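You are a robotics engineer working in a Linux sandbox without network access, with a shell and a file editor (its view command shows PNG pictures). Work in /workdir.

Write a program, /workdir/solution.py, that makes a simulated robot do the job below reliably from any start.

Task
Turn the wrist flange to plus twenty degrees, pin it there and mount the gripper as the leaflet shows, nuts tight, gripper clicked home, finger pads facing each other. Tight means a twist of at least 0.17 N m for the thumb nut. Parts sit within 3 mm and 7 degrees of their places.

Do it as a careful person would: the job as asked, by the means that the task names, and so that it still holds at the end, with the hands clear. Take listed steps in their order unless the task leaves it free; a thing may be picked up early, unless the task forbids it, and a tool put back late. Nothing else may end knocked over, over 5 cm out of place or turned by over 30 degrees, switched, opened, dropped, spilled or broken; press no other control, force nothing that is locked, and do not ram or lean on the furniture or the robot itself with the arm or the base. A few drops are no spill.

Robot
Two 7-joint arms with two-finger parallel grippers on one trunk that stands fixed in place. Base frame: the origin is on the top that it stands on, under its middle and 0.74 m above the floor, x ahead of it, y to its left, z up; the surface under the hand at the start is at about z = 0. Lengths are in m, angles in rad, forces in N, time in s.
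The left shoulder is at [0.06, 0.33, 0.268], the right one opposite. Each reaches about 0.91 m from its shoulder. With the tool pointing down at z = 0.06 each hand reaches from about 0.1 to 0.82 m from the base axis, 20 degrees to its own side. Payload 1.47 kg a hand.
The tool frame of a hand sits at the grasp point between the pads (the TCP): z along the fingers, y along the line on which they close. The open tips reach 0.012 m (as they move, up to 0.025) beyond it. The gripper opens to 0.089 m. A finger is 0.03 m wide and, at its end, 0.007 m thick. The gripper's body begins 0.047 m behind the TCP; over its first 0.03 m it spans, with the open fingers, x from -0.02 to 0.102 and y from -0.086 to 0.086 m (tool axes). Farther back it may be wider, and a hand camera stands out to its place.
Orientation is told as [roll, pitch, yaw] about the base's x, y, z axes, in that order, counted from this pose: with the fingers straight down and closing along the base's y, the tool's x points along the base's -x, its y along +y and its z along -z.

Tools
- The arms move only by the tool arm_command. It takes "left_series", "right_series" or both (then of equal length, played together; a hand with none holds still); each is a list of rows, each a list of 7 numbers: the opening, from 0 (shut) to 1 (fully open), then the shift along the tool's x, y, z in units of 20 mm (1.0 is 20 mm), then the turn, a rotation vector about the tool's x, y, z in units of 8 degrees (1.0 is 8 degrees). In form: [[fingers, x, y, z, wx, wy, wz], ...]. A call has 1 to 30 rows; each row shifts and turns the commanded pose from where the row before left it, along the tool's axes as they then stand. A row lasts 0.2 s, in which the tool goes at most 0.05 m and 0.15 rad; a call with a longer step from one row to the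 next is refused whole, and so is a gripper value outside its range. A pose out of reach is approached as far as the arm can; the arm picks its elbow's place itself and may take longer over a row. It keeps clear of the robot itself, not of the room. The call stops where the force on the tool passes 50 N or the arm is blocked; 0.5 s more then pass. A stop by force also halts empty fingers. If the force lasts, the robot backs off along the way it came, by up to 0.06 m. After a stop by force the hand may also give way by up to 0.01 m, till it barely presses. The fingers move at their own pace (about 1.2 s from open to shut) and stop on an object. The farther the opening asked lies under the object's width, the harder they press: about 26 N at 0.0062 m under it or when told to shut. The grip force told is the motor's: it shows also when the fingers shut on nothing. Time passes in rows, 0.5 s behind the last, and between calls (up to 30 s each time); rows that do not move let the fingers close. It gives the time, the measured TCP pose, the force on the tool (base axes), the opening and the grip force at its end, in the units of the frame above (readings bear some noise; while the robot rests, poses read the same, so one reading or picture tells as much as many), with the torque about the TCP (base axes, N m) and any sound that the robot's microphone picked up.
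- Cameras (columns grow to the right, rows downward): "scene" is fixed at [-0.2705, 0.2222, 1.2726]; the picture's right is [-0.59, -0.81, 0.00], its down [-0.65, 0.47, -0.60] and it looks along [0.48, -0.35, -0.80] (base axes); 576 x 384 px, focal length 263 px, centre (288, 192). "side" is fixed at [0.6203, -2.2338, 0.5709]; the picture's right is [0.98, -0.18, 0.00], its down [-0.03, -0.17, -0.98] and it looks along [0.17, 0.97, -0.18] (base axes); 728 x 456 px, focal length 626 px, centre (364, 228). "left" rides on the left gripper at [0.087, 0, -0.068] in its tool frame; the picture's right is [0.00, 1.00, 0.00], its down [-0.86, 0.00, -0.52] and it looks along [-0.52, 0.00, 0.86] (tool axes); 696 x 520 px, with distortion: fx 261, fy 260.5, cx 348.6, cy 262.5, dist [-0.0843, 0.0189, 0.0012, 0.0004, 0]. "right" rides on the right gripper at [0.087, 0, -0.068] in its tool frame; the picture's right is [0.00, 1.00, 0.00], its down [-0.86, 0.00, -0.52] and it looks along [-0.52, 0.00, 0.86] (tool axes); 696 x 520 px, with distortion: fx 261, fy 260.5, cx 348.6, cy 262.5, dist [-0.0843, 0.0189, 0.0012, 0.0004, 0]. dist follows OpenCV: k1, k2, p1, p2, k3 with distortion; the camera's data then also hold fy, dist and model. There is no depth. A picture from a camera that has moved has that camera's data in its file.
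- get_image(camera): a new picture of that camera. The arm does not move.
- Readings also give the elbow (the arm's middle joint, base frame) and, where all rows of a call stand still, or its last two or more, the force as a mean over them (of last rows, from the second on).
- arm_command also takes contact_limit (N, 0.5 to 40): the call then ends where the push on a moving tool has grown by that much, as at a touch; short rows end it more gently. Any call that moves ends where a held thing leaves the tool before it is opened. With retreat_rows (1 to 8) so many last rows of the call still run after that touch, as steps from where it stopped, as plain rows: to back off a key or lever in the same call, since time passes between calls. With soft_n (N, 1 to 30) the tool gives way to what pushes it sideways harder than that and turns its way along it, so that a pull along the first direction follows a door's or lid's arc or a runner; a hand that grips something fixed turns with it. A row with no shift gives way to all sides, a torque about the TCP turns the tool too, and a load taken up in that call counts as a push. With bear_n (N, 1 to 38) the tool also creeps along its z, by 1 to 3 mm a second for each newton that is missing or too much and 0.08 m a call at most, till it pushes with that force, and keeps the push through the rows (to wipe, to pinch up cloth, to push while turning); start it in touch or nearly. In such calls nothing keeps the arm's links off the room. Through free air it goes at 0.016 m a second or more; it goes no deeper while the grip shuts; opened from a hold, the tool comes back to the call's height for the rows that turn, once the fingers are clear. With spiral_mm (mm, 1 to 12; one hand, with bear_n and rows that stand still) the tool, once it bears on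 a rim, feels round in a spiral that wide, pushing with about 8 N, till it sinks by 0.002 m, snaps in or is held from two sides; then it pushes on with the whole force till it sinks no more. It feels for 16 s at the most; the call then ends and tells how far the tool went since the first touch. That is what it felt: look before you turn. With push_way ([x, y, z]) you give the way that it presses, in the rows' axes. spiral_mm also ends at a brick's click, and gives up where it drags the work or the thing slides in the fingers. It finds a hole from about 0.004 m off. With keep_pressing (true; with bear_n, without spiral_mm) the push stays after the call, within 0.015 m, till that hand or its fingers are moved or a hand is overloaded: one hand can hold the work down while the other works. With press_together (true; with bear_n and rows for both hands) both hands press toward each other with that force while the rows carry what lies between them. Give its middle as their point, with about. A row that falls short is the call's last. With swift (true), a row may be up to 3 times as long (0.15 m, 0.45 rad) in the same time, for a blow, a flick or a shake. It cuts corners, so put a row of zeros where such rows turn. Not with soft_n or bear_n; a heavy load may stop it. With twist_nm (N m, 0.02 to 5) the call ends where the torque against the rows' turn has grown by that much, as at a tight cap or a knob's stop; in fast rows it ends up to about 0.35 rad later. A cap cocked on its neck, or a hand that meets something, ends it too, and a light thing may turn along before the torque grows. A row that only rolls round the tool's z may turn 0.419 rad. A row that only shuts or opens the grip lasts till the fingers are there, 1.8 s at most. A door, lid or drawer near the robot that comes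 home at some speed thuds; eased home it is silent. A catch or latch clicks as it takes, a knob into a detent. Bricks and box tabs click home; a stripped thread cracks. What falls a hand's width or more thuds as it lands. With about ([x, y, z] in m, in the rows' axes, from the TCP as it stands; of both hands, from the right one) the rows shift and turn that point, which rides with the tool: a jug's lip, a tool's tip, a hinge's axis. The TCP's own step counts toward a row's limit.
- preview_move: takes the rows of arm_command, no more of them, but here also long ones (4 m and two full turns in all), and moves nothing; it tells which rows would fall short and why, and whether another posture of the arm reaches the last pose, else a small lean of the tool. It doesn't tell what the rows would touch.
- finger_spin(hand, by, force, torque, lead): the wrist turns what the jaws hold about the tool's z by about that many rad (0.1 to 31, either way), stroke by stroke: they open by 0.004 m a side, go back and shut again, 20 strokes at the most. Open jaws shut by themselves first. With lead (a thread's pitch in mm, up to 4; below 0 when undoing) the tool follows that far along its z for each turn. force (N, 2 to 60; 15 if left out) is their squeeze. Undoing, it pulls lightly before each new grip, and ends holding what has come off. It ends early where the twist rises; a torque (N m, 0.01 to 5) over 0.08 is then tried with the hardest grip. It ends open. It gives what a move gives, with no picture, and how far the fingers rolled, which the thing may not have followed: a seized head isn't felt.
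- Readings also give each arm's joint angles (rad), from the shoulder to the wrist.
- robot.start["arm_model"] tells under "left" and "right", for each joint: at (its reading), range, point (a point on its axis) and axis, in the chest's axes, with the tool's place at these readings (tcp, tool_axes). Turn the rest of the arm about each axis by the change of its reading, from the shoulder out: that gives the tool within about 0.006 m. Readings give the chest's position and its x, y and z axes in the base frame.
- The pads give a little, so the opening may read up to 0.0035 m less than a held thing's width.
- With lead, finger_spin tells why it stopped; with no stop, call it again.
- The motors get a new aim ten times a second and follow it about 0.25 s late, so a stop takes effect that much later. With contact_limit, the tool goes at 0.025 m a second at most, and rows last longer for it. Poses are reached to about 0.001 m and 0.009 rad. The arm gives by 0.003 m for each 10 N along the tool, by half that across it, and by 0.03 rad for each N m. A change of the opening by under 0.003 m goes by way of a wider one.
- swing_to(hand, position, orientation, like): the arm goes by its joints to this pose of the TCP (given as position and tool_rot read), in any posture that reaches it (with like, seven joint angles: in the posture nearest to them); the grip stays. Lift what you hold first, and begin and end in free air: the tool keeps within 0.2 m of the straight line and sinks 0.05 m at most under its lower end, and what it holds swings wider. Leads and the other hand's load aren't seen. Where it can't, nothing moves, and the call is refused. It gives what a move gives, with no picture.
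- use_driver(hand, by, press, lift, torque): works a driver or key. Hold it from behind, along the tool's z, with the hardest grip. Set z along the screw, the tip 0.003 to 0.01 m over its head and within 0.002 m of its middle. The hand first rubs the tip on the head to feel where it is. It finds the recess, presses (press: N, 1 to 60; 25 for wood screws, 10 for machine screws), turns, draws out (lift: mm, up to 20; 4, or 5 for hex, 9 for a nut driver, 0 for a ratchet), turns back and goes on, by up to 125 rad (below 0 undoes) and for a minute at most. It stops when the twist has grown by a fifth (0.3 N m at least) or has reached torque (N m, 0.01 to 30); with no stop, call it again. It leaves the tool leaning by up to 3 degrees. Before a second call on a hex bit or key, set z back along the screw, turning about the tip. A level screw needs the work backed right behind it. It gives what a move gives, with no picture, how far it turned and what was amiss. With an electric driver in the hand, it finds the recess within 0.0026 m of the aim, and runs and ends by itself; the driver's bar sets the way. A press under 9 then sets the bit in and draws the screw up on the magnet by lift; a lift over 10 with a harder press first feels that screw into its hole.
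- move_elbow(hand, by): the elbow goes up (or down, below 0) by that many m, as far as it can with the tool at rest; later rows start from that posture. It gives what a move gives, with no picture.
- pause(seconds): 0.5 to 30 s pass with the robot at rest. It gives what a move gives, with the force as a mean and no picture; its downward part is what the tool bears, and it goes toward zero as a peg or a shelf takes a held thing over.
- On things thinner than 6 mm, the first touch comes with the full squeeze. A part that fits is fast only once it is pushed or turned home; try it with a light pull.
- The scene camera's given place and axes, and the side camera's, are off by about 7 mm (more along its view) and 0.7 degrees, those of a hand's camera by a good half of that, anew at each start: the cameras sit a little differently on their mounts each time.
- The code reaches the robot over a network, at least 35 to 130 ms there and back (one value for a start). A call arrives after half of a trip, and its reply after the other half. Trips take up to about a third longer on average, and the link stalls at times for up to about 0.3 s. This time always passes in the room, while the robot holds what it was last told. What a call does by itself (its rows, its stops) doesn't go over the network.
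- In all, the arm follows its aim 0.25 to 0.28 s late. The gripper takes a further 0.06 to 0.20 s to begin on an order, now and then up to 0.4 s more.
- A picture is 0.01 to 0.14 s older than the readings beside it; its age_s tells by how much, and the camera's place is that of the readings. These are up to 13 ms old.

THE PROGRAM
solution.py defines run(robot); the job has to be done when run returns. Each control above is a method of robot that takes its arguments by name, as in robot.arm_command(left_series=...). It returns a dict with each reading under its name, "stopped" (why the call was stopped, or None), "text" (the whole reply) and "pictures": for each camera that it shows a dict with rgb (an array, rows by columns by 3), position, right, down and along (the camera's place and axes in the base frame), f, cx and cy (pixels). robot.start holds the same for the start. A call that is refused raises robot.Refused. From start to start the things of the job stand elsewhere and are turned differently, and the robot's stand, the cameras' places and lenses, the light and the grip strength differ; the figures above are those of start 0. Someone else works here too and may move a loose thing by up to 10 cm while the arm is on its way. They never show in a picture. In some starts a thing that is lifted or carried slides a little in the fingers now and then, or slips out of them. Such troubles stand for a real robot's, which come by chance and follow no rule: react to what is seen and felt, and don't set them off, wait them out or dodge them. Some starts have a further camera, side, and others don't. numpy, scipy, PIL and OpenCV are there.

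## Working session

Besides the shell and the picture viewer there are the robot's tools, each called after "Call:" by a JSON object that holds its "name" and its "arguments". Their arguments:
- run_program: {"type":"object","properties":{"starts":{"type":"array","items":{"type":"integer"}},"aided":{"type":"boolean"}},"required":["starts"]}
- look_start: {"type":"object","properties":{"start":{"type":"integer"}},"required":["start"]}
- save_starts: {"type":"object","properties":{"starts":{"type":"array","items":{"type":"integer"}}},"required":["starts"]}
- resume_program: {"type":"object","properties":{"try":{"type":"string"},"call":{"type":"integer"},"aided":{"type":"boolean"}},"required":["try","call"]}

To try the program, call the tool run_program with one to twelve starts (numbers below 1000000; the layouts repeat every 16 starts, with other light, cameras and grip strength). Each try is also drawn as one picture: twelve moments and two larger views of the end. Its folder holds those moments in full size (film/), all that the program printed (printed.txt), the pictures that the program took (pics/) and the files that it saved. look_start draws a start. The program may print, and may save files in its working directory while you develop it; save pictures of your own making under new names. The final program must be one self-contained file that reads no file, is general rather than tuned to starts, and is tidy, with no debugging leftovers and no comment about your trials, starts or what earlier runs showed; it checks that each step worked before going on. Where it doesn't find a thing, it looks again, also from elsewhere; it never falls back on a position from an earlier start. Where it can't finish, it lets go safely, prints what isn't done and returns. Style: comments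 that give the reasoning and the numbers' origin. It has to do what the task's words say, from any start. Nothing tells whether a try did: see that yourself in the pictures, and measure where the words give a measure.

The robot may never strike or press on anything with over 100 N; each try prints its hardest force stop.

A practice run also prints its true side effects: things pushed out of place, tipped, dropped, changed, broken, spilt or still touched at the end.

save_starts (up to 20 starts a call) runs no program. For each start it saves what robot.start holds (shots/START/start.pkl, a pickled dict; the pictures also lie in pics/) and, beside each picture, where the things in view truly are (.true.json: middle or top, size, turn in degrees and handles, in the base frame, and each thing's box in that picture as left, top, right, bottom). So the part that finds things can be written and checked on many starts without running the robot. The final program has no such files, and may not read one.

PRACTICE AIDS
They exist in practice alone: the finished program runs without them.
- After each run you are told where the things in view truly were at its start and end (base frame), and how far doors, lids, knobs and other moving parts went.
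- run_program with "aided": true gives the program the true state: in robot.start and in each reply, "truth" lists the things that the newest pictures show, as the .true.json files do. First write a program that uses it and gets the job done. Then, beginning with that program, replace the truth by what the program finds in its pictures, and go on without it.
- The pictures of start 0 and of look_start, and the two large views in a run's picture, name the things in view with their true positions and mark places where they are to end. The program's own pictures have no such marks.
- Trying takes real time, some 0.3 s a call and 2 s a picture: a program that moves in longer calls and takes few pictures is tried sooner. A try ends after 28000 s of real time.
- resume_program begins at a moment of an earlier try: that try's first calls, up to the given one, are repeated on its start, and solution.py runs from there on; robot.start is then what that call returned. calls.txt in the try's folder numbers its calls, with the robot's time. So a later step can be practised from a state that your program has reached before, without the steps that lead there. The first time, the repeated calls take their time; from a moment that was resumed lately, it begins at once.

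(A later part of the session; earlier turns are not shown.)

```bash
cd /workdir; cat src/70_plan.py
```

```text
# --------------------------------------------------------------------------------------------
# Choosing a grip
# --------------------------------------------------------------------------------------------

FINGER_GAP = 6 * MM         # between an open pad and the part
LIFT = 65 * MM              # lifted by this much, a part is above all the loose ones


@dataclass(eq=False)
class Grip:
    """One way of holding a part."""
    tool: np.ndarray        # the tool's pose in the part's axes
    width: float            # of the part between the pads
    opening: float          # of the fingers as they come and go
    cost: float
    square: bool            # whether the part's pose in the fingers is sure enough to stand it up,
    true: bool              # and to mount it


@dataclass(eq=False)
class Plan:
    """Which arm takes a part, how, and where to."""
    thing: Thing
    arm: Arm
    grip: Grip
    end: np.ndarray         # the part's pose at the end
    seat: np.ndarray        # that place on the flange; None if it is on the table
    slant: tuple = (0, 0)   # how far the hand goes along x and y as it lifts the part, for each m up

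    @property
    def pick(self):
        return self.thing.pose @ self.grip.tool

    @property
    def place(self):
        return self.end @ self.grip.tool

    @property
    def above(self):
        return raised(self.place, self.thing.kind.entry + 0.03)

    def lifted(self, height):
        return lift(self.slant, height) @ self.pick


def lift(slant, height):
    return pose(slant[0] * height, slant[1] * height, height)


def sloping(frame):
    """Whether two faces stand too far from upright to follow them with the hand, one tip of which
    would then be high above the table. A level hand holds them by their edges."""
    return abs(frame[2, 1]) > 0.1


def pad_places(thing, hold, frame, lean, tolerant):
    """Yields (cost, tool, middle of the contact) for a hand that closes along the frame's y,
    leans about that line, and reaches as far down as it may, at several places along the part."""
    face, pads = apply(frame, hold.face), hand_boxes(hold.width * MM)[:1]
    line = unit(frame[:3, 1] * (1, 1, not sloping(frame)))
    down = unit(line * line[2] - (0, 0, 1))
    square = motion(face.mean(0))
    square[:3, :3] = np.c_[np.cross(line, down), line, down]
    floor = max(thing.level + 1.5 * MM, face[:, 2].mean() - 16 * MM)     # the pads are 42 mm long
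    if min(frame[2, 2], abs(thing.pose[2, 2])) > 0.99:
        floor = thing.level + hold.floor * MM
    for slide in np.arange(-42, 43, 3) * MM:
        tool = square @ pose(slide) @ motion(turn=(0, lean, 0)) @ pose(z=-pads[0, 5])
        sink = min(lowest(tool, pads), lowest(tool, pads + np.array([0, 0, 1, 1, 0, 0]) * FINGER_GAP)) - floor
        tool = motion(down * sink / -down[2]) @ tool
        local = apply(inverse(tool), face)
        # Only what lies 1.5 mm inside the pad's edges counts, for the errors in the part's place.
        contact = (abs(local[:, 0]) < 13.5 * MM) & (abs(local[:, 2] - pads[0, 4:].mean()) < 19.5 * MM)
        extent = norm(np.ptp(local[contact], axis=0)) if contact.any() else 0.0
        if extent > (2.5 if tolerant else 3.5) * MM:
            # A part turns between the pads if their contact is short, or far from under its weight.
            middle = face[contact].mean(0)
            lever = norm((middle - apply(thing.pose, thing.kind.middle))[:2])
            yield 8 * MM / extent + lever / (15 * MM) + abs(local[contact, 0].mean()) / (30 * MM), tool, middle


def grips(thing, tolerant):
    """Yields the grips of a part as it lies. With tolerant, there are also those that hold it
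    off the pads' middle or askew, and the hand's angles go in finer steps."""
    kind, back, fine = thing.kind, inverse(thing.pose), 1 + tolerant
    on_end = abs(thing.pose[2, 2]) > 0.99
    skews = (0, 15, -15, 30, -30) if tolerant and (kind.symmetry or not on_end) else (0,)
    for hold, flip in itertools.product(kind.holds, kind.flips):
        # The fingers close about level: a round part offers such a line within half a step.
        frames = [frame for frame in (thing.pose @ flip @ frame for frame in hold.frames(24 * fine))
                  if abs(frame[2, 1]) < (0.45 if hold.reach else 0.07)]
        half_length = min(15, hold.reach if on_end or hold.ends else kind.middle[2] / MM)
        for frame, lean in itertools.product(frames, np.linspace(-60, 60, 8 * fine + 1) * DEG):
            places = sorted(pad_places(thing, hold, frame, lean, tolerant), key=first)
            for (cost, tool, middle), skew in itertools.product(places if tolerant else places[:1], skews):
                span = (hold.width / math.cos(skew * DEG) + 2 * half_length * abs(math.tan(skew * DEG))) * MM
                span += sloping(frame) * abs(frame[2, 1]) * (hold.top - hold.floor) * MM
                foot_free = lowest(flip @ back @ tool, hand_boxes(span)[:1]) > 0
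                square = foot_free and norm(apply(back, middle)[:2]) < 8 * MM and not skew and not sloping(frame)
                yield Grip(back @ about(middle, pose(yaw=skew * DEG)) @ tool, hold.width * MM, span + 2 * FINGER_GAP,
                           cost + abs(skew) / 20 + (not hold.true), square, square and hold.true)


def on_table(kind, rest, grip, spot):
    """(cost, pose) of a part that is tilted like the given rest and brought to the spot, in twelve
    turns. Where the pads reach below it, it is let go a little above the table."""
    heading = math.atan2(rest[1, 2], rest[0, 2])
    rest = pose(yaw=-heading) @ pose(*-apply(rest, kind.middle)[:2], -Thing(kind, rest).level) @ rest
    tips = min(lowest(rest @ grip.tool, hand_boxes(opening)) for opening in (grip.width, grip.opening))
    hover = max(0, 1.4 * MM - tips)
    if hover > (5 if rest[2, 2] > 0.99 else 10) * MM:       # from higher up, a standing part would topple
        return []
    return [(hover / MM, pose(*spot, hover, yaw * DEG) @ rest) for yaw in range(0, 360, 30)]


class Planner:
    """Chooses the arm, the grip and the place for a part."""

    def __init__(self, bench):
        self.bench = bench
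        self.tried = []         # (arm, tool) of the grips so far; where one failed, others go first
        self.chance = np.random.default_rng(0)

    def repeats(self, arm, tool):
        return sum(other is arm and separation(tool, T) < 0.03 for other, T in self.tried)

    def choose(self, kind):
        """A plan that brings a loose part to a free seat, or None. A part that is hemmed in or has
        fallen over may have to be stood on a free spot first, or at worst be laid there."""
        things = self.bench.loose(kind)
        if not things:
            raise Setback(f"the {kind.name} was not found")
        for tolerant, goals in ((False, [self.seats]), (True, [self.seats, self.stands, self.topples]),
                                (True, [self.layovers])):
            options = []
            for thing in things:
                room, offered = Room(self.bench.blockers(thing)), list(grips(thing, tolerant))
                for arm in self.bench.arms:
                    options += self.options(thing, arm, room, offered, goals, MIN_CLEARANCE if tolerant else 4 * MM)
            plan = self.first_in_reach(options)
            if plan:
                return plan
        return None

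    def picks(self, thing, arm, room, offered, berth):
        """Yields (cost, grip, slant) for the grips that the hand can get to with that berth. Where it
        cannot come straight down because of the dial, a leaning hand may still reach in under it."""
        stand, corners = self.bench.stand, apply(thing.pose, thing.kind.shape.corners)

        def covered(slant):
            return STAND_HULL.contains(apply(inverse(stand) @ lift(slant, LIFT), corners), 2 * MM).any()

        near = berth == MIN_CLEARANCE and norm((thing.pose - stand)[:2, 3]) < 0.15
        bare, free = room.bare, not covered((0, 0))
        for grip in offered:
            pick = thing.pose @ grip.tool
            cost = room.strain(arm, pick, grip.opening, berth) if free else math.inf
            if cost < math.inf:
                yield grip.cost + cost, grip, (0, 0)
            elif near and (cost := bare.strain(arm, pick, grip.opening)) < math.inf:
                for share in (0.5, 1):      # of the hand's own lean
                    slant = share * pick[:2, 2] / pick[2, 2]
                    if not covered(slant) and all(
                            space.strain(arm, lift(slant, LIFT * part) @ pick, grip.opening) < math.inf
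                            for space, part in ((room, 1), (bare, 2 / 3), (bare, 1 / 3))):
                        yield grip.cost + cost + 4, grip, slant
                        break

    def options(self, thing, arm, room, offered, goals, berth, count=30):
        """(cost, plan) for the handiest distinct grips that suit both the thing and one of the goals."""
        options = []
        for cost, grip, slant in sorted(self.picks(thing, arm, room, offered, berth), key=first):
            pick = thing.pose @ grip.tool
            if any(separation(pick, plan.pick) < 0.015 for _, plan in options if plan.grip.square or not grip.square):
                continue
            # The open hand has to clear the part itself, and the closing one must catch nothing else.
            if min(clearance(grip.tool, grip.opening, cloud(thing.kind.shape)),
                   clearance(pick, grip.width, room.bare.things)) < MIN_CLEARANCE:
                continue
            end_cost, plan = self.best_end(thing, arm, room, grip, goals)
            if plan:
                plan.slant = slant
                options.append((cost + end_cost + 2 * self.repeats(arm, pick), plan))
            if len(options) == count:
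                break
        return options

    @staticmethod
    def best_end(thing, arm, room, grip, goals):
        """(cost, plan) for the handiest end within the first of the goals that this grip allows.
        A goal lists ends as (cost, the part's pose, seat)."""
        for goal in goals:
            cost, end, seat = min([(math.inf, None, None)] + [
                (extra + room.strain(arm, end @ grip.tool, grip.opening), end, seat)
                for extra, end, seat in goal(thing, arm, room, grip)], key=first)
            if end is not None:
                return cost, Plan(thing, arm, grip, end, seat)
        return math.inf, None

    def seats(self, thing, arm, _, grip):
        """The goal of a free seat on the flange, in every turn that looks the same."""
        kind, flange = thing.kind, self.bench.flange(arm)
        twins = [t.pose for t in self.bench.things if t.kind is kind and t is not thing]     # mounted or not
        return [(0, flange @ seat @ turn @ flip, seat) for seat in SEATS[kind]
                if grip.true and all(norm((flange @ seat - T)[:3, 3]) > 0.02 for T in twins)
                for turn, flip in itertools.product(kind.turns, kind.flips)]

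    @staticmethod
    def stands(thing, arm, room, grip):
        """The goal of standing on a free spot. Only a square grip rights a part."""
        if not grip.square and thing.pose[2, 2] < 0.99:
            return []
        return [(4 + cost, T, None) for cost, T in on_table(thing.kind, UPRIGHT, grip, room.free_spot(arm))]

    @staticmethod
    def topples(thing, arm, room, grip):
        """The goal, for a part that is upside down, of being tipped so far that it falls over."""
        pick = thing.pose @ grip.tool
        lean = math.atan2(pick[2, 0], -pick[2, 2])
        rests = [DOWN @ motion(turn=(0, lean + way * thing.kind.topple, 0)) @ inverse(grip.tool)
                 for way in (1, -1) if thing.pose[2, 2] < -0.6]
        return [(8 + cost, T, None) for rest in rests
                for cost, T in on_table(thing.kind, rest, grip, room.free_spot(arm))]

    def layovers(self, thing, arm, room, grip):
        """The goal of lying on a free spot as it does now, but turned to suit the next grip."""
        return [(cost + self.prospect(Thing(thing.kind, T), arm, room), T, None)
                for cost, T in on_table(thing.kind, thing.pose, grip, room.free_spot(arm))
                if separation(T, thing.pose) > 0.04 and room.strain(arm, T @ grip.tool, grip.opening) < math.inf]

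    def prospect(self, thing, arm, room):
        """The cost of righting a part from the arm's free spot; it depends on where its head points."""
        key = arm, round(math.atan2(thing.pose[1, 2], thing.pose[0, 2]) / (30 * DEG)) % 12
        if key not in room.prospects:
            offered = [grip for grip in grips(thing, True) if grip.square]
            costs = sorted(cost for other in self.bench.arms for cost, _ in self.options(
                thing, other, room, offered, [self.seats, self.stands], 4 * MM, count=3))
            room.prospects[key] = np.mean((costs + [18] * 3)[:3])      # 18: dearer than any real plan
        return room.prospects[key]

    def way_in(self, plan):
        """The hand's way to its grip. Near a column or the easel, a leaning hand has more room if
        it comes along its own axis than straight down."""
        low = plan.lifted(LIFT)
        slanting = low @ pose(z=-0.06 - 0.08 * norm(low[:2, 2]))
        points = Room(self.bench.blockers(plan.thing)).points
        high = max(aloft(low, slanting[2, 3]), slanting, key=lambda T: clearance(T, FULL_OPENING, points))
        return [high, low, plan.pick]

    def way_out(self, plan):
        """The way from the grip to above the place, no higher than it takes to pass everything by 2 cm."""
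        arm, room = plan.arm, Room(self.bench.blockers(plan.thing))

        def clear(tool):
            local = apply(plan.grip.tool @ inverse(tool), room.points)
            return (not plan.thing.kind.shape.contains(local[norm(local) < 0.1], 0.02).any()
                    and room.strain(arm, tool, plan.grip.width, 0.02) < math.inf)

        high, low, _ = self.way_in(plan)
        for height in np.linspace(0.1, TRAVEL_HEIGHT, 11):
            across = [aloft(high, height), *arm.arc(aloft(high, height), aloft(plan.above, height))]
            if all(map(clear, steps(across, 0.02, 0.2))):
                break
        return [low, high, *across, plan.above]

    def first_in_reach(self, options):
        """The cheapest plan that the robot's own preview confirms, or None."""
        options = sorted(options, key=first)
        for _ in range(30):
            if not options:
                break
            _, plan = options[0]
            arm, way = self.bench.use(plan.arm), self.way_in(plan)
            log("plan", plan.thing.kind.name, len(options), arm.side, options[0][0], "twist", arm.posture(plan.pick)[2], arm.posture(plan.place)[2], "lean", math.acos(-plan.pick[2, 2] * .999999) / DEG, math.acos(-plan.place[2, 2] * .999999) / DEG, "open", plan.grip.opening / MM, plan.grip.cost, plan.seat is not None, plan.slant)
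            arm.fingers = plan.grip.opening / FULL_OPENING
            arm.straighten()
            if arm.reaches(arm.route(arm.aim, way[0]) + way[1:] + self.way_out(plan)):
                return plan
            # Plans much like this one would fall short as well.
            options = [(cost, other) for cost, other in options if other.arm is not arm
                       or max(separation(other.pick, plan.pick), separation(other.place, plan.place) / 4) > 0.03]
        return None

    def slides(self, thing, room):
        """Yields the level directions in which a part can slide, each with (cost, length) for pushes of
        2 to 4 cm. They leave an open hand no fewer ways to come down on the part; the more, the cheaper."""
        part, blockers = apply(raised(thing.pose, 2 * MM), cloud(thing.kind.shape)), self.bench.blockers(thing)
        hands = [tool_pose(part.mean(0), yaw * DEG) @ motion(turn=(0, lean * DEG, 0)) @ pose(z=-0.03)
                 for yaw in range(0, 360, 30) for lean in (-30, 0, 30)]

        def ease(shift):
            return math.sqrt(np.mean([room.strain(arm, motion(shift) @ T, 0.04) < math.inf
                                      for T in hands for arm in self.bench.arms]))

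        before = ease((0, 0, 0))
        for heading in np.arange(0, 360, 22.5) * DEG:
            way, lengths = apply(pose(yaw=heading), (1, 0, 0)), []
            for length in (0.01, 0.02, 0.03, 0.04):
                if any(shape.contains(apply(inverse(T), part + way * length), -2 * MM).any() for shape, T in blockers):
                    break
                if length > 0.01 and (after := ease(way * length)) >= before:
                    lengths.append((-30 * after - 100 * length, length))
            if lengths:
                yield way, lengths

    def pushes(self, thing, room):
        """Yields (cost, arm, start, end) for shut fingers that go from behind a part along the table.
        Few of the hand's angles fit into such corners, so each try draws new ones."""
        part, middle = apply(thing.pose, cloud(thing.kind.shape)), apply(thing.pose, thing.kind.middle)
        draws = self.chance.uniform(-1, 1, (600, 4)) * (math.pi, 60 * DEG, 45 * DEG, 14 * MM)
        for (way, lengths), (yaw, lean, tilt, aside) in itertools.product(self.slides(thing, room), draws):
            start = tool_pose(middle, yaw) @ motion(turn=(tilt, lean, 0)) @ pose(aside, 0, 4 * MM - finger_tip(0))
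            start = raised(start, thing.level + 2 * MM - lowest(start, hand_boxes(0)[:1]))
            if clearance(start, 0, middle[None]) > 2 * MM:
                continue
            while clearance(start, 0, part) < 2 * MM:
                start = pose(*way * -4 * MM) @ start
            for arm in self.bench.arms:
                if (strain := room.bare.strain(arm, start, 0)) < math.inf:
                    strain += 2 * self.repeats(arm, start)
                    yield from ((cost + strain, arm, start, pose(*way * length) @ start) for cost, length in lengths)

    def nudge(self, thing):
        """An arm and its waypoints for pushing a part toward more room. The hand comes in along its own axis."""
        room = Room(self.bench.blockers(thing))

        def clear_ways():
            for cost, arm, start, end in sorted(self.pushes(thing, room), key=first):
                path = [start @ pose(z=-0.12), start, end]
                if room.strain(arm, path[0], 0) < math.inf and all(
                        room.bare.strain(arm, T, 0) < math.inf for T in steps(path[::-1], 0.01, 1)):
                    log("nudge", thing.kind.name, 0, cost, arm.side, path[1][:3, 2], (path[2] - path[1])[:2, 3] / MM)
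                    yield arm, path

        for arm, path in itertools.islice(clear_ways(), 30):
            self.bench.use(arm).fingers = 0.0
            arm.straighten()
            if arm.reaches(arm.route(arm.aim, path[0]) + path[1:]):
                self.tried.append((arm, path[1]))
                return arm, path
        raise Setback(f"the {thing.kind.name} lies where the fingers can neither grip nor push it")
```

```bash
cd /workdir; cat src/80_job.py src/90_run.py
```

```text
# --------------------------------------------------------------------------------------------
# The job
# --------------------------------------------------------------------------------------------

SEATED = 2.5 * MM           # a part that shows less than this above its seat is home (3 mm are allowed)
TIGHT = 0.175               # N m, just over the 0.17 N m asked for
FIRM = 0.25                 # N m, what the nuts get where the pads' friction allows it
TRIES = 14                  # of one step; righting a fallen part can take four of them


class Job:
    """The steps of the job. Each raises a Setback unless it has seen or felt that it worked."""

    def __init__(self, robot):
        self.robot, self.bench = robot, Bench(robot)
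        self.planner = Planner(self.bench)

    # ---- The flange ----

    def turn_flange(self):
        """Pinch the orange tab and lead it round, until the pictures show the angle asked for."""
        bench, room = self.bench, Room(self.bench.blockers())

        def on_tab(arm, angle, yaw):
            tool = tool_pose((-62 * MM, 0, 99 * MM + finger_tip(18 * MM)), yaw)     # 4 mm over the dial
            return bench.stand_for[arm] @ pose(yaw=angle) @ tool

        _, arm, yaw = min(((room.strain(arm, raised(on_tab(arm, TARGET_ANGLE / 2, yaw), 0.03), 0.03), arm, yaw)
                           for arm in bench.arms for yaw in (0, math.pi)), key=first)
        bench.use(arm).fingers = 32 * MM / FULL_OPENING
        arm.travel(raised(on_tab(arm, bench.angle, yaw), 0.05))
        self.find_angle(arm)
        arm.approach(raised(on_tab(arm, bench.angle, yaw), 0.015))
        arm.move([on_tab(arm, bench.angle, yaw)], contact_limit=8)
        arm.set_opening(14 * MM)        # 4 mm under the tab's width: a moderate squeeze
        arm.move([on_tab(arm, a, yaw) for a in np.linspace(bench.angle, TARGET_ANGLE, 11)[1:-1]], contact_limit=15)
        arm.approach(on_tab(arm, TARGET_ANGLE, yaw))
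        arm.set_opening(32 * MM)
        arm.move([raised(arm.aim, 0.06)])
        arm.set_opening(FULL_OPENING)
        self.find_angle(arm)
        if abs(bench.angle - TARGET_ANGLE) > 1.2 * DEG:     # the pin's play in its two holes
            raise Setback(f"the flange stands at {bench.angle / DEG:.1f} degrees")

    def find_angle(self, arm):
        """Read the flange's angle from a new picture, wherever on the dial it stands."""
        stand, views = self.bench.stand_for[arm], [arm.look()]
        self.bench.angle = max(DIAL, key=lambda angle: likeness(FLANGE, stand @ pose(yaw=angle), views, [], 3) or 0)
        self.refine_angle(arm, views)

    def refine_angle(self, arm, views):
        bench = self.bench
        parts = [(t.kind.shape, t.pose) for t in bench.things]
        x, _ = fit(lambda x: [(view, FLANGE, bench.flange(arm) @ pose(x[1], x[2], 0, x[0]), parts) for view in views],
                   [3 * DEG, 0.3 * MM, 0.3 * MM])
        bench.angle += x[0]
        log("angle", bench.angle / DEG, x[1:] / MM, "true", truth_angle())

    # ---- Picking up and putting down ----

    @staticmethod
    def headroom(plan, T):
        """How far the hand has to rise to be clear of the part at that pose."""
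        top = apply(T, plan.thing.kind.shape.corners)[:, 2].max()
        return top - lowest(T @ plan.grip.tool, hand_boxes(plan.grip.opening)[:1])

    def pick(self, plan):
        """Look at the part twice on the way down, since someone may move it, and lift it."""
        bench, arm, thing, grip = self.bench, plan.arm, plan.thing, plan.grip
        arm.travel(self.planner.way_in(plan)[0])
        views = [arm.look()]
        nearby = [t for t in bench.loose() if norm((t.pose - thing.pose)[:2, 3]) < 0.16]
        if not all([bench.confirm(t, views, DOUBTFUL) for t in nearby]):
            raise Setback(f"things have moved round the {thing.kind.name}")
        headroom = self.headroom(plan, thing.pose)
        arm.way_back = [plan.lifted(LIFT)] if any(plan.slant) else []
        arm.move([plan.lifted(LIFT), plan.lifted(headroom + 0.02)], stride=0.015)
        views.append(arm.look())
        if not bench.confirm(thing, views[1:], DOUBTFUL) or not bench.confirm(thing, views, LIKELY):
            raise Setback(f"the {thing.kind.name} has moved")
        arm.approach(plan.lifted(headroom + 5 * MM))
        arm.follow([plan.pick], contact_limit=6)
        if arm.tool[2, 3] > plan.pick[2, 3] + 3 * MM:
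            raise Setback(f"the hand did not get down to the {thing.kind.name}")
        arm.approach(plan.pick)
        arm.set_opening(0)
        log("gripped", arm.state[arm.side + "_gripper_force"], arm.opening / MM, grip.width / MM, arm.force, (arm.tool - plan.pick)[:3, 3] / MM, arm.joints)
        if not self.holds(plan) or arm.opening > grip.opening - 2 * FINGER_GAP + 3 * MM:
            bench.dismiss(thing)
            raise Setback(f"the fingers did not close on the {thing.kind.name}")
        # The pads centre the part between them; along them it stays where the arm met it.
        grip.tool = grip.tool @ motion((inverse(plan.pick) @ arm.tool)[:3, 3] * (1, 0, 1))
        log("in hand", peek(arm), off(thing.kind, arm.tool @ inverse(grip.tool)))
        if not arm.follow([lift(plan.slant, 0.015) @ arm.aim], stride=5 * MM, contact_limit=15):
            raise Setback(f"the {thing.kind.name} did not come away")
        arm.load = plan
        arm.move(arm.way_back, stride=0.015)
        arm.way_back = []

    def carry(self, plan):
        plan.arm.move(self.planner.way_out(plan), stride=0.025)

    @staticmethod
    def holds(plan):
        return plan.arm.opening > plan.grip.width - 4.5 * MM        # the pads give by 3.5 mm

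    def release(self, plan):
        arm, thing = plan.arm, plan.thing
        arm.relax()
        thing.pose = arm.tool @ inverse(plan.grip.tool)
        arm.set_opening(plan.grip.opening)
        arm.load = None
        arm.move([raised(arm.aim, self.headroom(plan, thing.pose) + 0.02)], stride=0.01)

    def set_down(self, plan):
        """Stand the held part on the table, and see how it came to rest."""
        plan.arm.approach(raised(plan.place, 0.02))
        plan.arm.push(0.03, 3)
        self.release(plan)
        plan.thing.pose = plan.end
        self.bench.examine(plan.thing)

    def nudge(self, thing):
        """Push a part out of its corner with the shut fingers, gently, and see how it came to lie."""
        arm, (high, start, end) = self.planner.nudge(thing)
        arm.travel(high)
        arm.way_back = [high]
        arm.move([start], stride=5 * MM, contact_limit=5)
        arm.way_back = [start, high]
        arm.follow([end], stride=3 * MM, contact_limit=5)
        log("nudged", (arm.tool - end)[:3, 3] / MM, arm.force)
        arm.rise()
        self.bench.examine(thing)

    # ---- Mounting ----

    def clicked(self):
        """Whether the gripper's catch has snapped in, and not popped out since."""
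        return [sound for sound in self.bench.heard if sound in ("snap", "pop")][-1:] == ["snap"]

    def press_till_click(self, arm):
        """Press down, harder each time, unless the gripper's catch holds already. True if it does."""
        for force in (12, 20, 30):
            if not self.clicked():
                arm.push(15 * MM, force, 1 * MM)
                arm.relax()
        return self.clicked()

    def lower_in(self, plan):
        """Press the held part into its seat, feeling for the holes if it stands on their rims."""
        arm, kind = plan.arm, plan.thing.kind

        def gap():
            log("  gap", kind.name, (arm.tool - plan.place)[:3, 3] / MM, arm.force, self.bench.heard[-2:], "true", off(kind, plan.end), "held", off(kind, arm.tool @ inverse(plan.grip.tool)))
            return arm.tool[2, 3] - plan.place[2, 3] - kind.thread

        # A finger is not pressed beyond its seat: a push on one jaw can lever the gripper's catch open.
        beyond = -0.3 * MM if kind is FINGER else 6 * MM
        arm.push(gap() + beyond, 6)
        if gap() < -5.5 * MM:
            raise Setback(f"the {kind.name} met nothing at its seat")
        if 0.8 * MM < gap() < kind.entry - 3 * MM and kind is not NUT:      # in, but binding
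            arm.push(gap() + beyond, 12)
        if gap() > 1.5 * MM and not arm.feel_in(12) and gap() > 1.5 * MM:
            return False
        if kind is not GRIPPER:
            return True
        arm.relax()
        self.press_till_click(arm)
        withstands_pull = arm.push(-4 * MM, 5, 0.4 * MM)
        log("pull", withstands_pull, gap())
        self.press_till_click(arm)
        return withstands_pull

    def insert(self, plan):
        arm, kind = plan.arm, plan.thing.kind
        log("in hand", peek(arm), off(kind, arm.tool @ inverse(plan.grip.tool)), arm.joints)
        along_pads = unit(np.cross(plan.place[:3, 1], (0, 0, 1)))       # the only way the part can have slid aside
        for aside in (0, 4 * MM, -4 * MM):
            for height in (14 * MM, 6 * MM):
                arm.approach(motion(aside * along_pads) @ raised(plan.place, kind.entry + height))
            if self.holds(plan) and self.lower_in(plan) and self.holds(plan):
                self.release(plan)
                plan.thing.pose = plan.end
                return
            if not self.holds(plan):
                raise Setback(f"the {kind.name} slipped out of the fingers")
            arm.move([aloft(arm.aim, plan.place[2, 3] + kind.entry + 0.025)], stride=0.005)
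        raise Setback(f"the {kind.name} did not go in")

    def spin_nut(self, plan, way):
        """Spin a nut down (way 1) or off its thread (way -1), with the hand upright over it and two
        turns a call. True if it got tight."""
        arm, opening = plan.arm, 34 * MM

        def tips_at(height):
            return apply(plan.end, (0, 0, height + finger_tip(24 * MM)))

        def straddle():
            """Tips at 14 mm stay over the plate's pins while they follow the thread, 1 mm a turn."""
            arm.approach(tool_pose(tips_at(14 * MM), yaw_of(arm.aim @ DOWN)))

        def withstands(twist):
            """Whether the nut resists that twist, in one stroke from the middle of the wrist's range."""
            arm.move([arm.aim @ motion(turn=(0, 0, arm.sign * arm.joints[-1]))])
            straddle()
            arm.set_opening(0)
            arm.follow([arm.aim @ motion(turn=(0, 0, 2.5))], twist_nm=twist)
            resisted = "torque grew" in arm.state["text"]
            arm.set_opening(opening)
            return resisted

        arm.fingers, tight = opening / FULL_OPENING, False
        self.stand_hand_up(arm, arm.over(tips_at(0.045), 0))
        arm.approach(arm.over(tips_at(0.032), 0))
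        for turns in range(2, 16, 2):
            straddle()
            reply = arm.call(self.robot.finger_spin, hand=arm.side, by=way * 4 * math.pi, lead=way * 1.0,
                             torque=FIRM if way > 0 else 2 * FIRM)
            arm.aim = arm.tool
            log("spin", (arm.tool[:3, 3] - tips_at(0)) / MM, arm.posture(arm.tool)[2], arm.opening / MM, "true", off(NUT, plan.end))
            # The thread has six turns. Beyond them, a weak grip may just be sliding round the nut.
            tight = "rose to the torque" in reply["text"] or (way > 0 and turns > 6 and withstands(TIGHT))
            if tight or "off its thread" in reply["text"]:
                break
        arm.set_opening(opening)
        arm.move([raised(arm.aim, 0.03)], stride=0.01)
        arm.unwind()
        return tight

    @staticmethod
    def stand_hand_up(arm, target):
        """Go to an upright pose over the work; a leaning hand first rises to where it can swing."""
        high = target[2, 3] + 0.1 * norm(arm.aim[:2, 2])
        start = aloft(arm.aim, high)
        arm.move([start, *arm.arc(start, aloft(target, high)), target], stride=0.015)

    def inspect(self, arm, thing):
        """Measure, in two pictures from different sides, how far above its place a part sits."""
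        bench, shape = self.bench, thing.kind.shape
        top = max(apply(T, s.corners)[:, 2].max() for s, T in bench.blockers() if s not in (TRUNK, EASEL))
        above, twist = (*thing.pose[:2, 3], top + 0.045), np.clip(arm.posture(arm.aim)[2], -2.4, 2.4)
        arm.fingers = 1.0
        self.stand_hand_up(arm, arm.over(above, twist))
        views = [arm.look()]
        arm.move(arm.arc(arm.aim, arm.over(above, twist - math.copysign(2.0, twist))))
        views.append(arm.look())
        self.refine_angle(arm, views)
        blockers, meant, fits = bench.blockers(thing), thing.pose, []

        def moved(x):
            return pose(*x[:3]) @ meant @ pose(yaw=x[3])

        for reaches in ((9, 6, 4, 3, 2, 1.5, 1.5), (3, 2, 1.5)):        # far from its seat, and close to it
            x, _ = fit(lambda x: [(view, shape, moved(x), blockers) for view in views],
                       [1 * MM, 1 * MM, 5 * MM, thing.kind.yaw_spread(meant) / 4], reaches)
            fits.append((likeness(shape, moved(x), views, blockers) or 0, x))
        score, x = max(fits, key=first)
        log("inspect", thing.kind.name, x[:3] / MM, x[3] / DEG, score, "true", off(thing.kind, thing.pose))
        if score > CERTAIN and norm(x[:2]) < SEATED and x[2] > -SEATED:
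            return x[2]
        # In doubt, it is looked for round there in more pictures.
        if not bench.examine(thing) or shape.mismatch(thing.pose, meant) > SEATED:
            raise Setback(f"the {thing.kind.name} does not show where it was put")
        return thing.pose[2, 3] - meant[2, 3]

    def mount(self, kind):
        """Bring one part of the kind to its seat, and check that it sits there."""
        if self.bench.missing():
            self.bench.look_again()
        plan = self.planner.choose(kind)
        if plan is None:
            self.nudge(self.bench.loose(kind)[0])
            raise Setback(f"the {kind.name} had to be pushed to where it can be gripped")
        self.planner.tried.append((plan.arm, plan.pick))
        self.pick(plan)
        self.carry(plan)
        if plan.seat is None:
            self.set_down(plan)
            raise Setback(f"the {kind.name} had to be set down for another grip")
        self.insert(plan)
        fast = kind is not NUT or self.spin_nut(plan, 1)
        height = self.inspect(plan.arm, plan.thing)
        if height > SEATED or not fast:
            if kind is NUT:
                self.spin_nut(plan, -1)
            plan.thing.pose = raised(plan.end, kind.thread or height)
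            raise Setback(f"the {kind.name} did not go home")
        plan.thing.seat = plan.seat

    def secure_gripper(self):
        """If the catch has popped open under the work on the fingers, press on both their tops."""
        if self.clicked():
            return
        arm = self.bench.arms[0]
        opening = 17 * MM           # each tip then lies over a finger's top, 12 mm off the middle
        top = apply(SEATS[FINGER][0], FINGER.shape.corners)[:, 2].max()
        ways = [self.bench.flange(arm) @ tool_pose((0, 0, top + finger_tip(opening)), yaw * DEG) for yaw in (90, -90)]
        over = min(ways, key=lambda T: abs(arm.posture(T)[2]))
        arm.fingers = opening / FULL_OPENING
        arm.travel(raised(over, 0.02))
        for height in (10 * MM, 5 * MM):
            arm.approach(raised(over, height))
        self.press_till_click(arm)
        arm.move([raised(over, 0.02)], stride=0.005)
        if not self.clicked():
            raise Setback("the gripper's catch did not take")

    # ---- The whole ----

    def clear_hand(self):
        """After a setback: put down what the hand still holds, open it and rise."""
        bench, arm = self.bench, self.bench.arms[0]
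        plan = arm.load
        if plan:
            arm.call(self.robot.pause, seconds=2)       # fingers that have lost the part shut
            if self.holds(plan):
                arm.straighten()
                room = Room(bench.blockers(plan.thing))
                ends = [end for rest in (UPRIGHT, plan.thing.pose)
                        for _, end in on_table(plan.thing.kind, rest, plan.grip, room.free_spot(arm))]
                # Upright if that is handy, else as it lay, and at worst back where it was.
                plan.end = min(ends, default=plan.thing.pose,
                               key=lambda T: room.strain(arm, T @ plan.grip.tool, plan.grip.opening) - 3 * T[2, 2])
                arm.travel(plan.above)
                self.set_down(plan)
            else:
                log("LOST", truth(plan.thing.kind))
                bench.things.remove(plan.thing)
                arm.load = None
        if arm.fingers * FULL_OPENING < arm.opening - 2 * MM:
            arm.set_opening(arm.opening + 2 * FINGER_GAP)
        arm.straighten()

    def withdraw(self):
        self.clear_hand()
        for arm in self.bench.arms:
            arm.park()

    def attempt(self, step, *arguments):
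        """Repeat a step till it works, with the hand cleared after each setback. False if it never did."""
        for tried in range(TRIES):
            try:
                if tried:
                    self.clear_hand()
                step(*arguments)
                return True
            except (Setback, self.robot.Refused, ValueError, IndexError) as setback:
                # The last two are numpy's answer to pictures that show nothing to work on.
                log("SETBACK", setback, self.bench.arms[0].joints)
                print(f"Setback: {setback}.")
        return False

    def work(self):
        """Take the steps in the leaflet's order. Returns the names of those that were not done."""
        steps = [("find the stand and the parts", self.bench.get_bearings),
                 ("turn the flange to +20 degrees", self.turn_flange)]
        steps += [(f"fit the {ordinal}{kind.name}", self.mount, kind) for kind, seats in SEATS.items()
                  for ordinal in (("first ", "second ") if len(seats) > 1 else ("",))]
        steps += [("make sure that the gripper is clicked home", self.secure_gripper)]
        while steps and self.attempt(*steps[0][1:]):
            del steps[0]
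        if not self.attempt(self.withdraw):
            steps += [("take the hands clear",)]
        log("DONE", self.clicked(), self.bench.heard, len(steps))
        return [first(step) for step in steps]


def run(robot):
    undone = Job(robot).work()
    print("Not done: " + "; ".join(undone) + "." if undone else "The gripper is mounted.")
```

```bash
cd /workdir; cat src/60_bench.py
```

```text
# --------------------------------------------------------------------------------------------
# What is where
# --------------------------------------------------------------------------------------------

UPRIGHT = np.eye(4)
STOCK = {PLATE: 1, GRIPPER: 1, BLOCK: 1, PIN: 1, NUT: 2, FINGER: 2, DOWEL: 1}    # the plainest first
# What a fallen part may lie on: table, the stand's foot, pin block, dial, flange, mounted plate.
LEVELS = np.array([0, 8, 30, 95, 110, 121]) * MM
MIN_CLEARANCE = 1 * MM


@dataclass(eq=False)
class Thing:
    """A thing that has been found."""
    kind: Kind
    pose: np.ndarray
    seat: np.ndarray = None     # where it sits on the flange, once it does

    @property
    def place(self):
        return apply(self.pose, self.kind.key_point)

    @property
    def level(self):
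        """The height of what it rests on."""
        return apply(self.pose, self.kind.shape.corners)[:, 2].min()


class Room:
    """What a hand has to keep clear of."""

    def __init__(self, blockers, stand=STAND_HULL):
        self.trunk, *others = [apply(T, cloud(stand if shape is STAND else shape)) for shape, T in blockers]
        self.things = np.concatenate(others)
        self.points = np.r_[self.trunk, self.things]
        self.bare = self if stand is STAND else Room(blockers, STAND)   # with the space under the dial open
        self.free_spots, self.prospects = {}, {}    # worked out once, when they are asked for

    def free_spot(self, arm):
        """The roomiest place on the table that is handy for the arm, and well away from the table's
        sides. With 12 cm all round, the hand can come from any side."""
        if arm not in self.free_spots:
            spots = np.array([apply(pose(*arm.shoulder, 0, bearing * DEG), (distance, 0, 0))[:2]
                              for bearing in range(-40, 41, 5) for distance in (0.26, 0.30, 0.34)])
            space = np.array([min(0.12, norm(self.points[:, :2] - spot).min()) for spot in spots])
            self.free_spots[arm] = spots[np.argmax(space - 0.1 * abs(spots[:, 1]) - (abs(spots[:, 1]) > 0.45))]
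        return self.free_spots[arm]

    def strain(self, arm, tool, opening, berth=MIN_CLEARANCE):
        """How awkward a pose of the hand is; infinite if it is out of the question. All costs are
        on one scale, on which 1 stands for 8 mm of room, or for a lean of about 40 degrees."""
        bearing, distance, twist = arm.posture(tool)
        cramp = min(norm(apply(tool, WRIST)[:2] - shoulder) for shoulder in SHOULDERS.values())
        # By the arm model, the wrist comes no nearer to a shoulder, and the arm stretches no farther;
        # the last joint stops at 3.05 rad. The tool never points upward.
        if cramp < 0.17 or distance > 0.66 or abs(twist) > 2.9 or tool[2, 2] > 0.1:
            return math.inf
        if lowest(tool, hand_boxes(opening)) < MIN_CLEARANCE:
            return math.inf
        off_trunk = clearance(tool, opening, self.trunk)
        room = min(off_trunk, clearance(tool, opening, self.things))
        if room < berth or self.meets_wrist(tool, bearing):
            return math.inf
        # The cost rises toward each of those limits, and toward the trunk, which the robot keeps off.
        return (8 * MM / room + 3 * ramp(off_trunk, 0.02, 0.01) + 40 * max(0, 0.22 - cramp)
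                + distance + 10 * max(0, distance - 0.5) + 0.1 * abs(twist) + 3 * max(0, abs(twist) - 2.4)
                + 1.5 * math.acos(max(-1, min(1, -tool[2, 2]))))

    def meets_wrist(self, tool, bearing):
        """The wrist's housing, 0.09 m thick, sits 0.076 m off the tool's axis, on whichever side the arm
        happens to put it. Only a tool that points away from the shoulder has it underneath."""
        height, outward = apply(tool, WRIST)[2], apply(pose(yaw=-bearing), tool[:3, 2])[0] > 0.2
        local = apply(inverse(tool), self.things[outward | (self.things[:, 2] > height - 0.07)]) - WRIST
        return (height < 0.045 + 0.076 * norm(tool[:2, 2])
                or ((abs(local[:, 2]) < 0.05) & (norm(local[:, :2]) < 0.12)).any())


class Bench:
    """The two arms, and what their cameras have found out about the table."""

    def __init__(self, robot):
        self.heard = []
        self.arms = [Arm(robot, side, self.heard) for side in SHOULDERS]
        self.stand = self.easel = None
        self.stand_for = {}     # each arm's own measure of the stand; they differ by under 1 mm
        self.angle = 0.0
        self.things = []
        self.first_survey = []  # pictures from before any part was moved
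        self.fruitless = 0      # surveys in a row that left something unfound
        self.mirages = []       # places where a part seemed to be and was not

    def use(self, arm):
        """One arm works at a time, with the other out of the way. It comes first in the list."""
        for other in self.arms:
            if other is not arm:
                other.park()
        self.arms.sort(key=lambda other: other is not arm)
        return arm

    def flange(self, arm=None):
        return self.stand_for.get(arm, self.stand) @ pose(yaw=self.angle)

    def loose(self, kind=None):
        return [t for t in self.things if t.seat is None and kind in (None, t.kind)]

    def free_seats(self, kind):
        return [seat for seat in SEATS.get(kind, []) if all(t.seat is not seat for t in self.things)]

    def missing(self):
        return [kind for kind, count in STOCK.items() for _ in range(count - sum(t.kind is kind for t in self.things))]

    def blockers(self, but=None):
        """All that is known, as (shape, pose), beginning with the robot's own trunk."""
        placed = [(TRUNK, UPRIGHT)]
        if self.easel is not None:
            placed += [(EASEL, self.easel)]
        if self.stand is not None:
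            placed += [(STAND, self.stand), (FLANGE, self.flange())]
        return placed + [(t.kind.shape, t.pose) for t in self.things if t is not but]

    def survey(self, arm):
        """Pictures from above that cover the arm's half of the table. While something stays
        unfound, they take in the table's far end, and every second set is made from new places."""
        self.use(arm).fingers = 1.0
        arm.straighten()
        # x, y, extra height and yaw in degrees. The pictures overlap by more than half, so that
        # each part shows from several sides; the last one looks between the column and the mast.
        stops = [(0.33, 0.42, 0, 180), (0.34, 0.22, 0, 180), (0.34, 0.05, 0, 160), (0.19, 0.13, 0, 95)]
        if self.fruitless:
            stops = [(0.57, 0.18, 0.04, 170), (0.58, 0.42, 0.04, 180)] + stops      # well above the easel
        detour = apply(pose(yaw=self.fruitless), (0.03 * (self.fruitless % 2), 0, 0))
        views = []
        for x, y, higher, yaw in stops:
            T = tool_pose(detour + (x, arm.sign * y, TRAVEL_HEIGHT + higher), arm.sign * yaw * DEG)
            if arm.follow(arm.route(arm.aim, T)):
                views.append(arm.look())
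        return views

    def find_stand(self, views):
        """Find the flange by its orange tab. The dial under it has to show too, since the leaflet
        bears pictures of the flange."""
        flange = search(DISC, views, self.blockers())
        if flange is None:
            raise Setback("the wrist flange was not found")
        score, self.angle = max((likeness(STAND, flange @ pose(yaw=-angle), views, [(FLANGE, flange)], 3) or 0, angle)
                                for angle in DIAL)
        if score < LIKELY:
            raise Setback("the flange's dial was not found")
        self.stand = flange @ pose(yaw=-self.angle)

    def calibrate(self, arm, overviews):
        """Fit the camera's true place on the hand together with the stand's pose. Close pictures
        from all round fix the camera's offset, and the overviews fix its angles. Returns them all."""
        views = list(overviews)
        for twist, back, height in ((-120, 20, 180), (-60, 50, 170), (0, 0, 190), (60, 50, 170), (120, 20, 180)):
            T = arm.over((*self.stand[:2, 3], height * MM), twist * DEG) @ pose(-back * MM)
            arm.move(arm.route(arm.aim, T) if twist == -120 else arm.arc(arm.aim, T))
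            views.append(arm.look())

        def scene(x):
            arm.mount.error = motion(x[:3], x[3:6])
            stand = self.stand @ pose(x[6], x[7], 0, x[8])
            flange = stand @ pose(yaw=self.angle + x[9])
            return [term for view in views
                    for term in ((view, STAND, stand, [(FLANGE, flange)]), (view, FLANGE, flange, []))]

        # The camera's stated error, then that of the stand's pose as the overviews gave it.
        spread = [4 * MM, 4 * MM, 6 * MM] + [0.4 * DEG] * 3 + [5 * MM, 5 * MM, 3 * DEG, 3 * DEG]
        x, support = fit(scene, spread, (16, 16, 12, 12, 9, 6, 4, 3, 2, 1.5, 1.5))
        log("calib", arm.side, x[:3] / MM, x[3:6] / DEG, (self.stand @ pose(x[6], x[7]))[:2, 3] / MM, (yaw_of(self.stand) + x[8]) / DEG, (self.angle + x[9]) / DEG, support)
        if support < 0.6:       # a true fit confirms about 0.8 of the edges
            arm.mount.error = np.eye(4)
            raise Setback(f"the {arm.side} camera could not be calibrated on the stand")
        self.stand = self.stand_for[arm] = self.stand @ pose(x[6], x[7], 0, x[8])
        self.angle += x[9]
        return views

    def get_bearings(self):
        """Find the stand, calibrate both cameras on it, then find the easel and the parts."""
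        self.stand, overviews, views = None, [], []
        for arm in self.arms:
            arm.unwind()
        try:
            for arm in list(self.arms):
                own = self.survey(arm)
                overviews += own
                if self.stand is None:
                    self.find_stand(own)
                views += self.calibrate(arm, own)
        except Setback:
            self.fruitless += 1
            self.use(self.arms[1])      # the other camera looks first next time
            raise
        self.easel = find_easel(views, self.blockers())
        for kind in self.missing():
            score, T = self.in_holes(kind, views)
            if score < LIKELY:
                T = search(kind, views, self.blockers())
            if T is not None:
                log("found", kind.name, T[:3, 3] / MM, "true", off(kind, T))
                self.things.append(Thing(kind, T))
        if self.missing():
            self.fruitless += 1
            return
        self.first_survey = overviews
        for view in overviews:
            view.parts = [(t.kind.shape, t.pose) for t in self.things if t.kind is not BLOCK]

    def in_holes(self, kind, views):
        """(likeness, pose) of a part in the likeliest of the places made for it: a free seat, or,
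        as the dowel comes, 8 mm deep in one of the block's holes."""
        places = [raised(self.flange() @ seat, kind.thread) for seat in self.free_seats(kind) if self.first_survey]
        if kind is DOWEL:
            places += [block.pose @ pose(x * MM, 0, 22 * MM) for block in self.loose(BLOCK) for x in (20, -20)]
        found = [(0, None)]
        for T in places:
            close = sorted(views, key=lambda view: norm((view.camera - T)[:3, 3]))[:8]
            T = slide_to_edges(kind.shape, T, close, self.blockers(), (2, 1.5))
            found.append((likeness(kind.shape, T, close, self.blockers()) or 0, T))
        return max(found, key=first)

    def dismiss(self, thing):
        """Forget a thing that turned out not to be where it seemed."""
        self.things.remove(thing)
        self.mirages.append(thing.place)

    def confirm(self, thing, views, least):
        """Refine a loose thing's pose from new pictures. If they show it with less than that
        likeness it has been moved, and is forgotten."""
        shape, blockers, turn = thing.kind.shape, self.blockers(thing), thing.kind.yaw_spread(thing.pose)
        if likeness(shape, thing.pose, views, blockers) is None:
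            return True
        fits = []
        # A fit can take an edge for its neighbour, so a middling one is begun again from all round.
        for shift in 3 * MM * np.array([(0, 0), (1, 0), (-1, 0), (0, 1), (0, -1)]):
            T = slide_to_edges(shape, pose(*shift) @ thing.pose, views, blockers, turn=turn)
            fits.append((likeness(shape, T, views, blockers) or 0, T))
            if fits[-1][0] > 0.78:
                break
        score, T = max(fits, key=first)
        log("confirm", thing.kind.name, (T - thing.pose)[:2, 3] / MM, wrap(yaw_of(T @ inverse(thing.pose))) / DEG, score, len(fits), "true", off(thing.kind, T))
        if score < least:
            self.things.remove(thing)
            return False
        if score > LIKELY:
            thing.pose = T
        return True

    def close_views(self, place):
        """Pictures of a place from three sides, taken from as near as is safe."""
        room = Room(self.blockers())
        arm = self.use(min(self.arms, key=lambda arm: abs(norm(place[:2] - arm.shoulder) - 0.3)))
        out = place[:2] - arm.shoulder
        spot = arm.shoulder + unit(out) * np.clip(norm(out), 0.24, 0.58)
        arm.fingers, views = 1.0, []
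        arm.straighten()
        for twist in (-1.9, 0.0, 1.9):
            T = arm.over((*spot, place[2] + 0.06), twist)
            while T[2, 3] < TRAVEL_HEIGHT and clearance(T, FULL_OPENING, room.points) < 0.015:
                T = raised(T, 0.02)
            if arm.reaches(arm.route(arm.aim, T)) and arm.follow(arm.route(arm.aim, T)):
                views.append(arm.look())
        return views

    def examine(self, thing):
        """Tell from close pictures just how a disturbed thing lies. False if it is not there."""
        kind, place, blockers = thing.kind, thing.place, self.blockers(thing)
        views = self.close_views(place)
        levels = [thing.level] + [level for level in LEVELS if 3 * MM < abs(level - thing.level) < 0.02
                                  and ledge(blockers, place + circle(15, 0), level).any()]
        found = [best_pose(kind, raised(rest, level), place, views, blockers)
                 for level in levels for rest in kind.rests]
        # A propped-up pose has more freedom to please the pictures, so it has to do clearly better.
        for _, flat in sorted(found, key=first)[-4:] if views else []:
            T = lean_to_edges(kind.shape, flat, views, blockers)
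            if separation(T, flat) > 0.008 and min(abs(Thing(kind, T).level - level) for level in levels) < 2 * MM:
                found.append(((likeness(kind.shape, T, views, blockers) or 0) - 0.1, T))
        score, T = max(found, key=first)
        log("examine", kind.name, [round(f[0], 2) for f in found], T[:3, 3] / MM, T[2, :3], "true", off(kind, T))
        # From this near, a part shows with 0.65 or more. Less will do once a search has failed.
        if score < max(LIKELY, 0.62 - 0.06 * self.fruitless):
            self.dismiss(thing)
            return False
        thing.pose = T
        return True

    def sightings(self, kind, views):
        """The poses at which the pictures seem to show a thing of the kind, the likeliest first."""
        def rank(score, T):
            """The table is a likelier place than a ledge, and one that has misled before is least so."""
            thing = Thing(kind, T)
            misled = sum(norm(thing.place - place) < 0.02 for place in self.mirages)
            return score - 0.08 * (thing.level > MM) - 0.15 * misled

        found = [self.in_holes(kind, views)]
        for level in LEVELS:
            found += candidates(kind, kind.rests, level, views, self.blockers())
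            ranked = sorted([(rank(score, T), T) for score, T in found if score > 0.9 * LIKELY], key=first)[::-1]
            log("sightings", kind.name, level / MM, [(round(float(score), 2), (T[:3, 3] / MM).round()) for score, T in ranked[:3]])
            if ranked and ranked[0][0] > CERTAIN:
                break
        return [T for _, T in ranked[:3]]

    def look_again(self):
        """Survey the table anew for what is missing, in whatever way it may lie now."""
        views = [view for arm in list(self.arms) for view in self.survey(arm)]
        for thing in self.loose():
            self.confirm(thing, views, LIKELY)
        for view, earlier in itertools.product(views, self.first_survey):
            if separation(view.camera, earlier.camera) < 0.015:
                view.before = earlier
        for kind in self.missing():
            for T in self.sightings(kind, views):
                self.things.append(Thing(kind, T))
                if self.examine(self.things[-1]):
                    break
        self.fruitless = self.fruitless + 1 if self.missing() else 0
```

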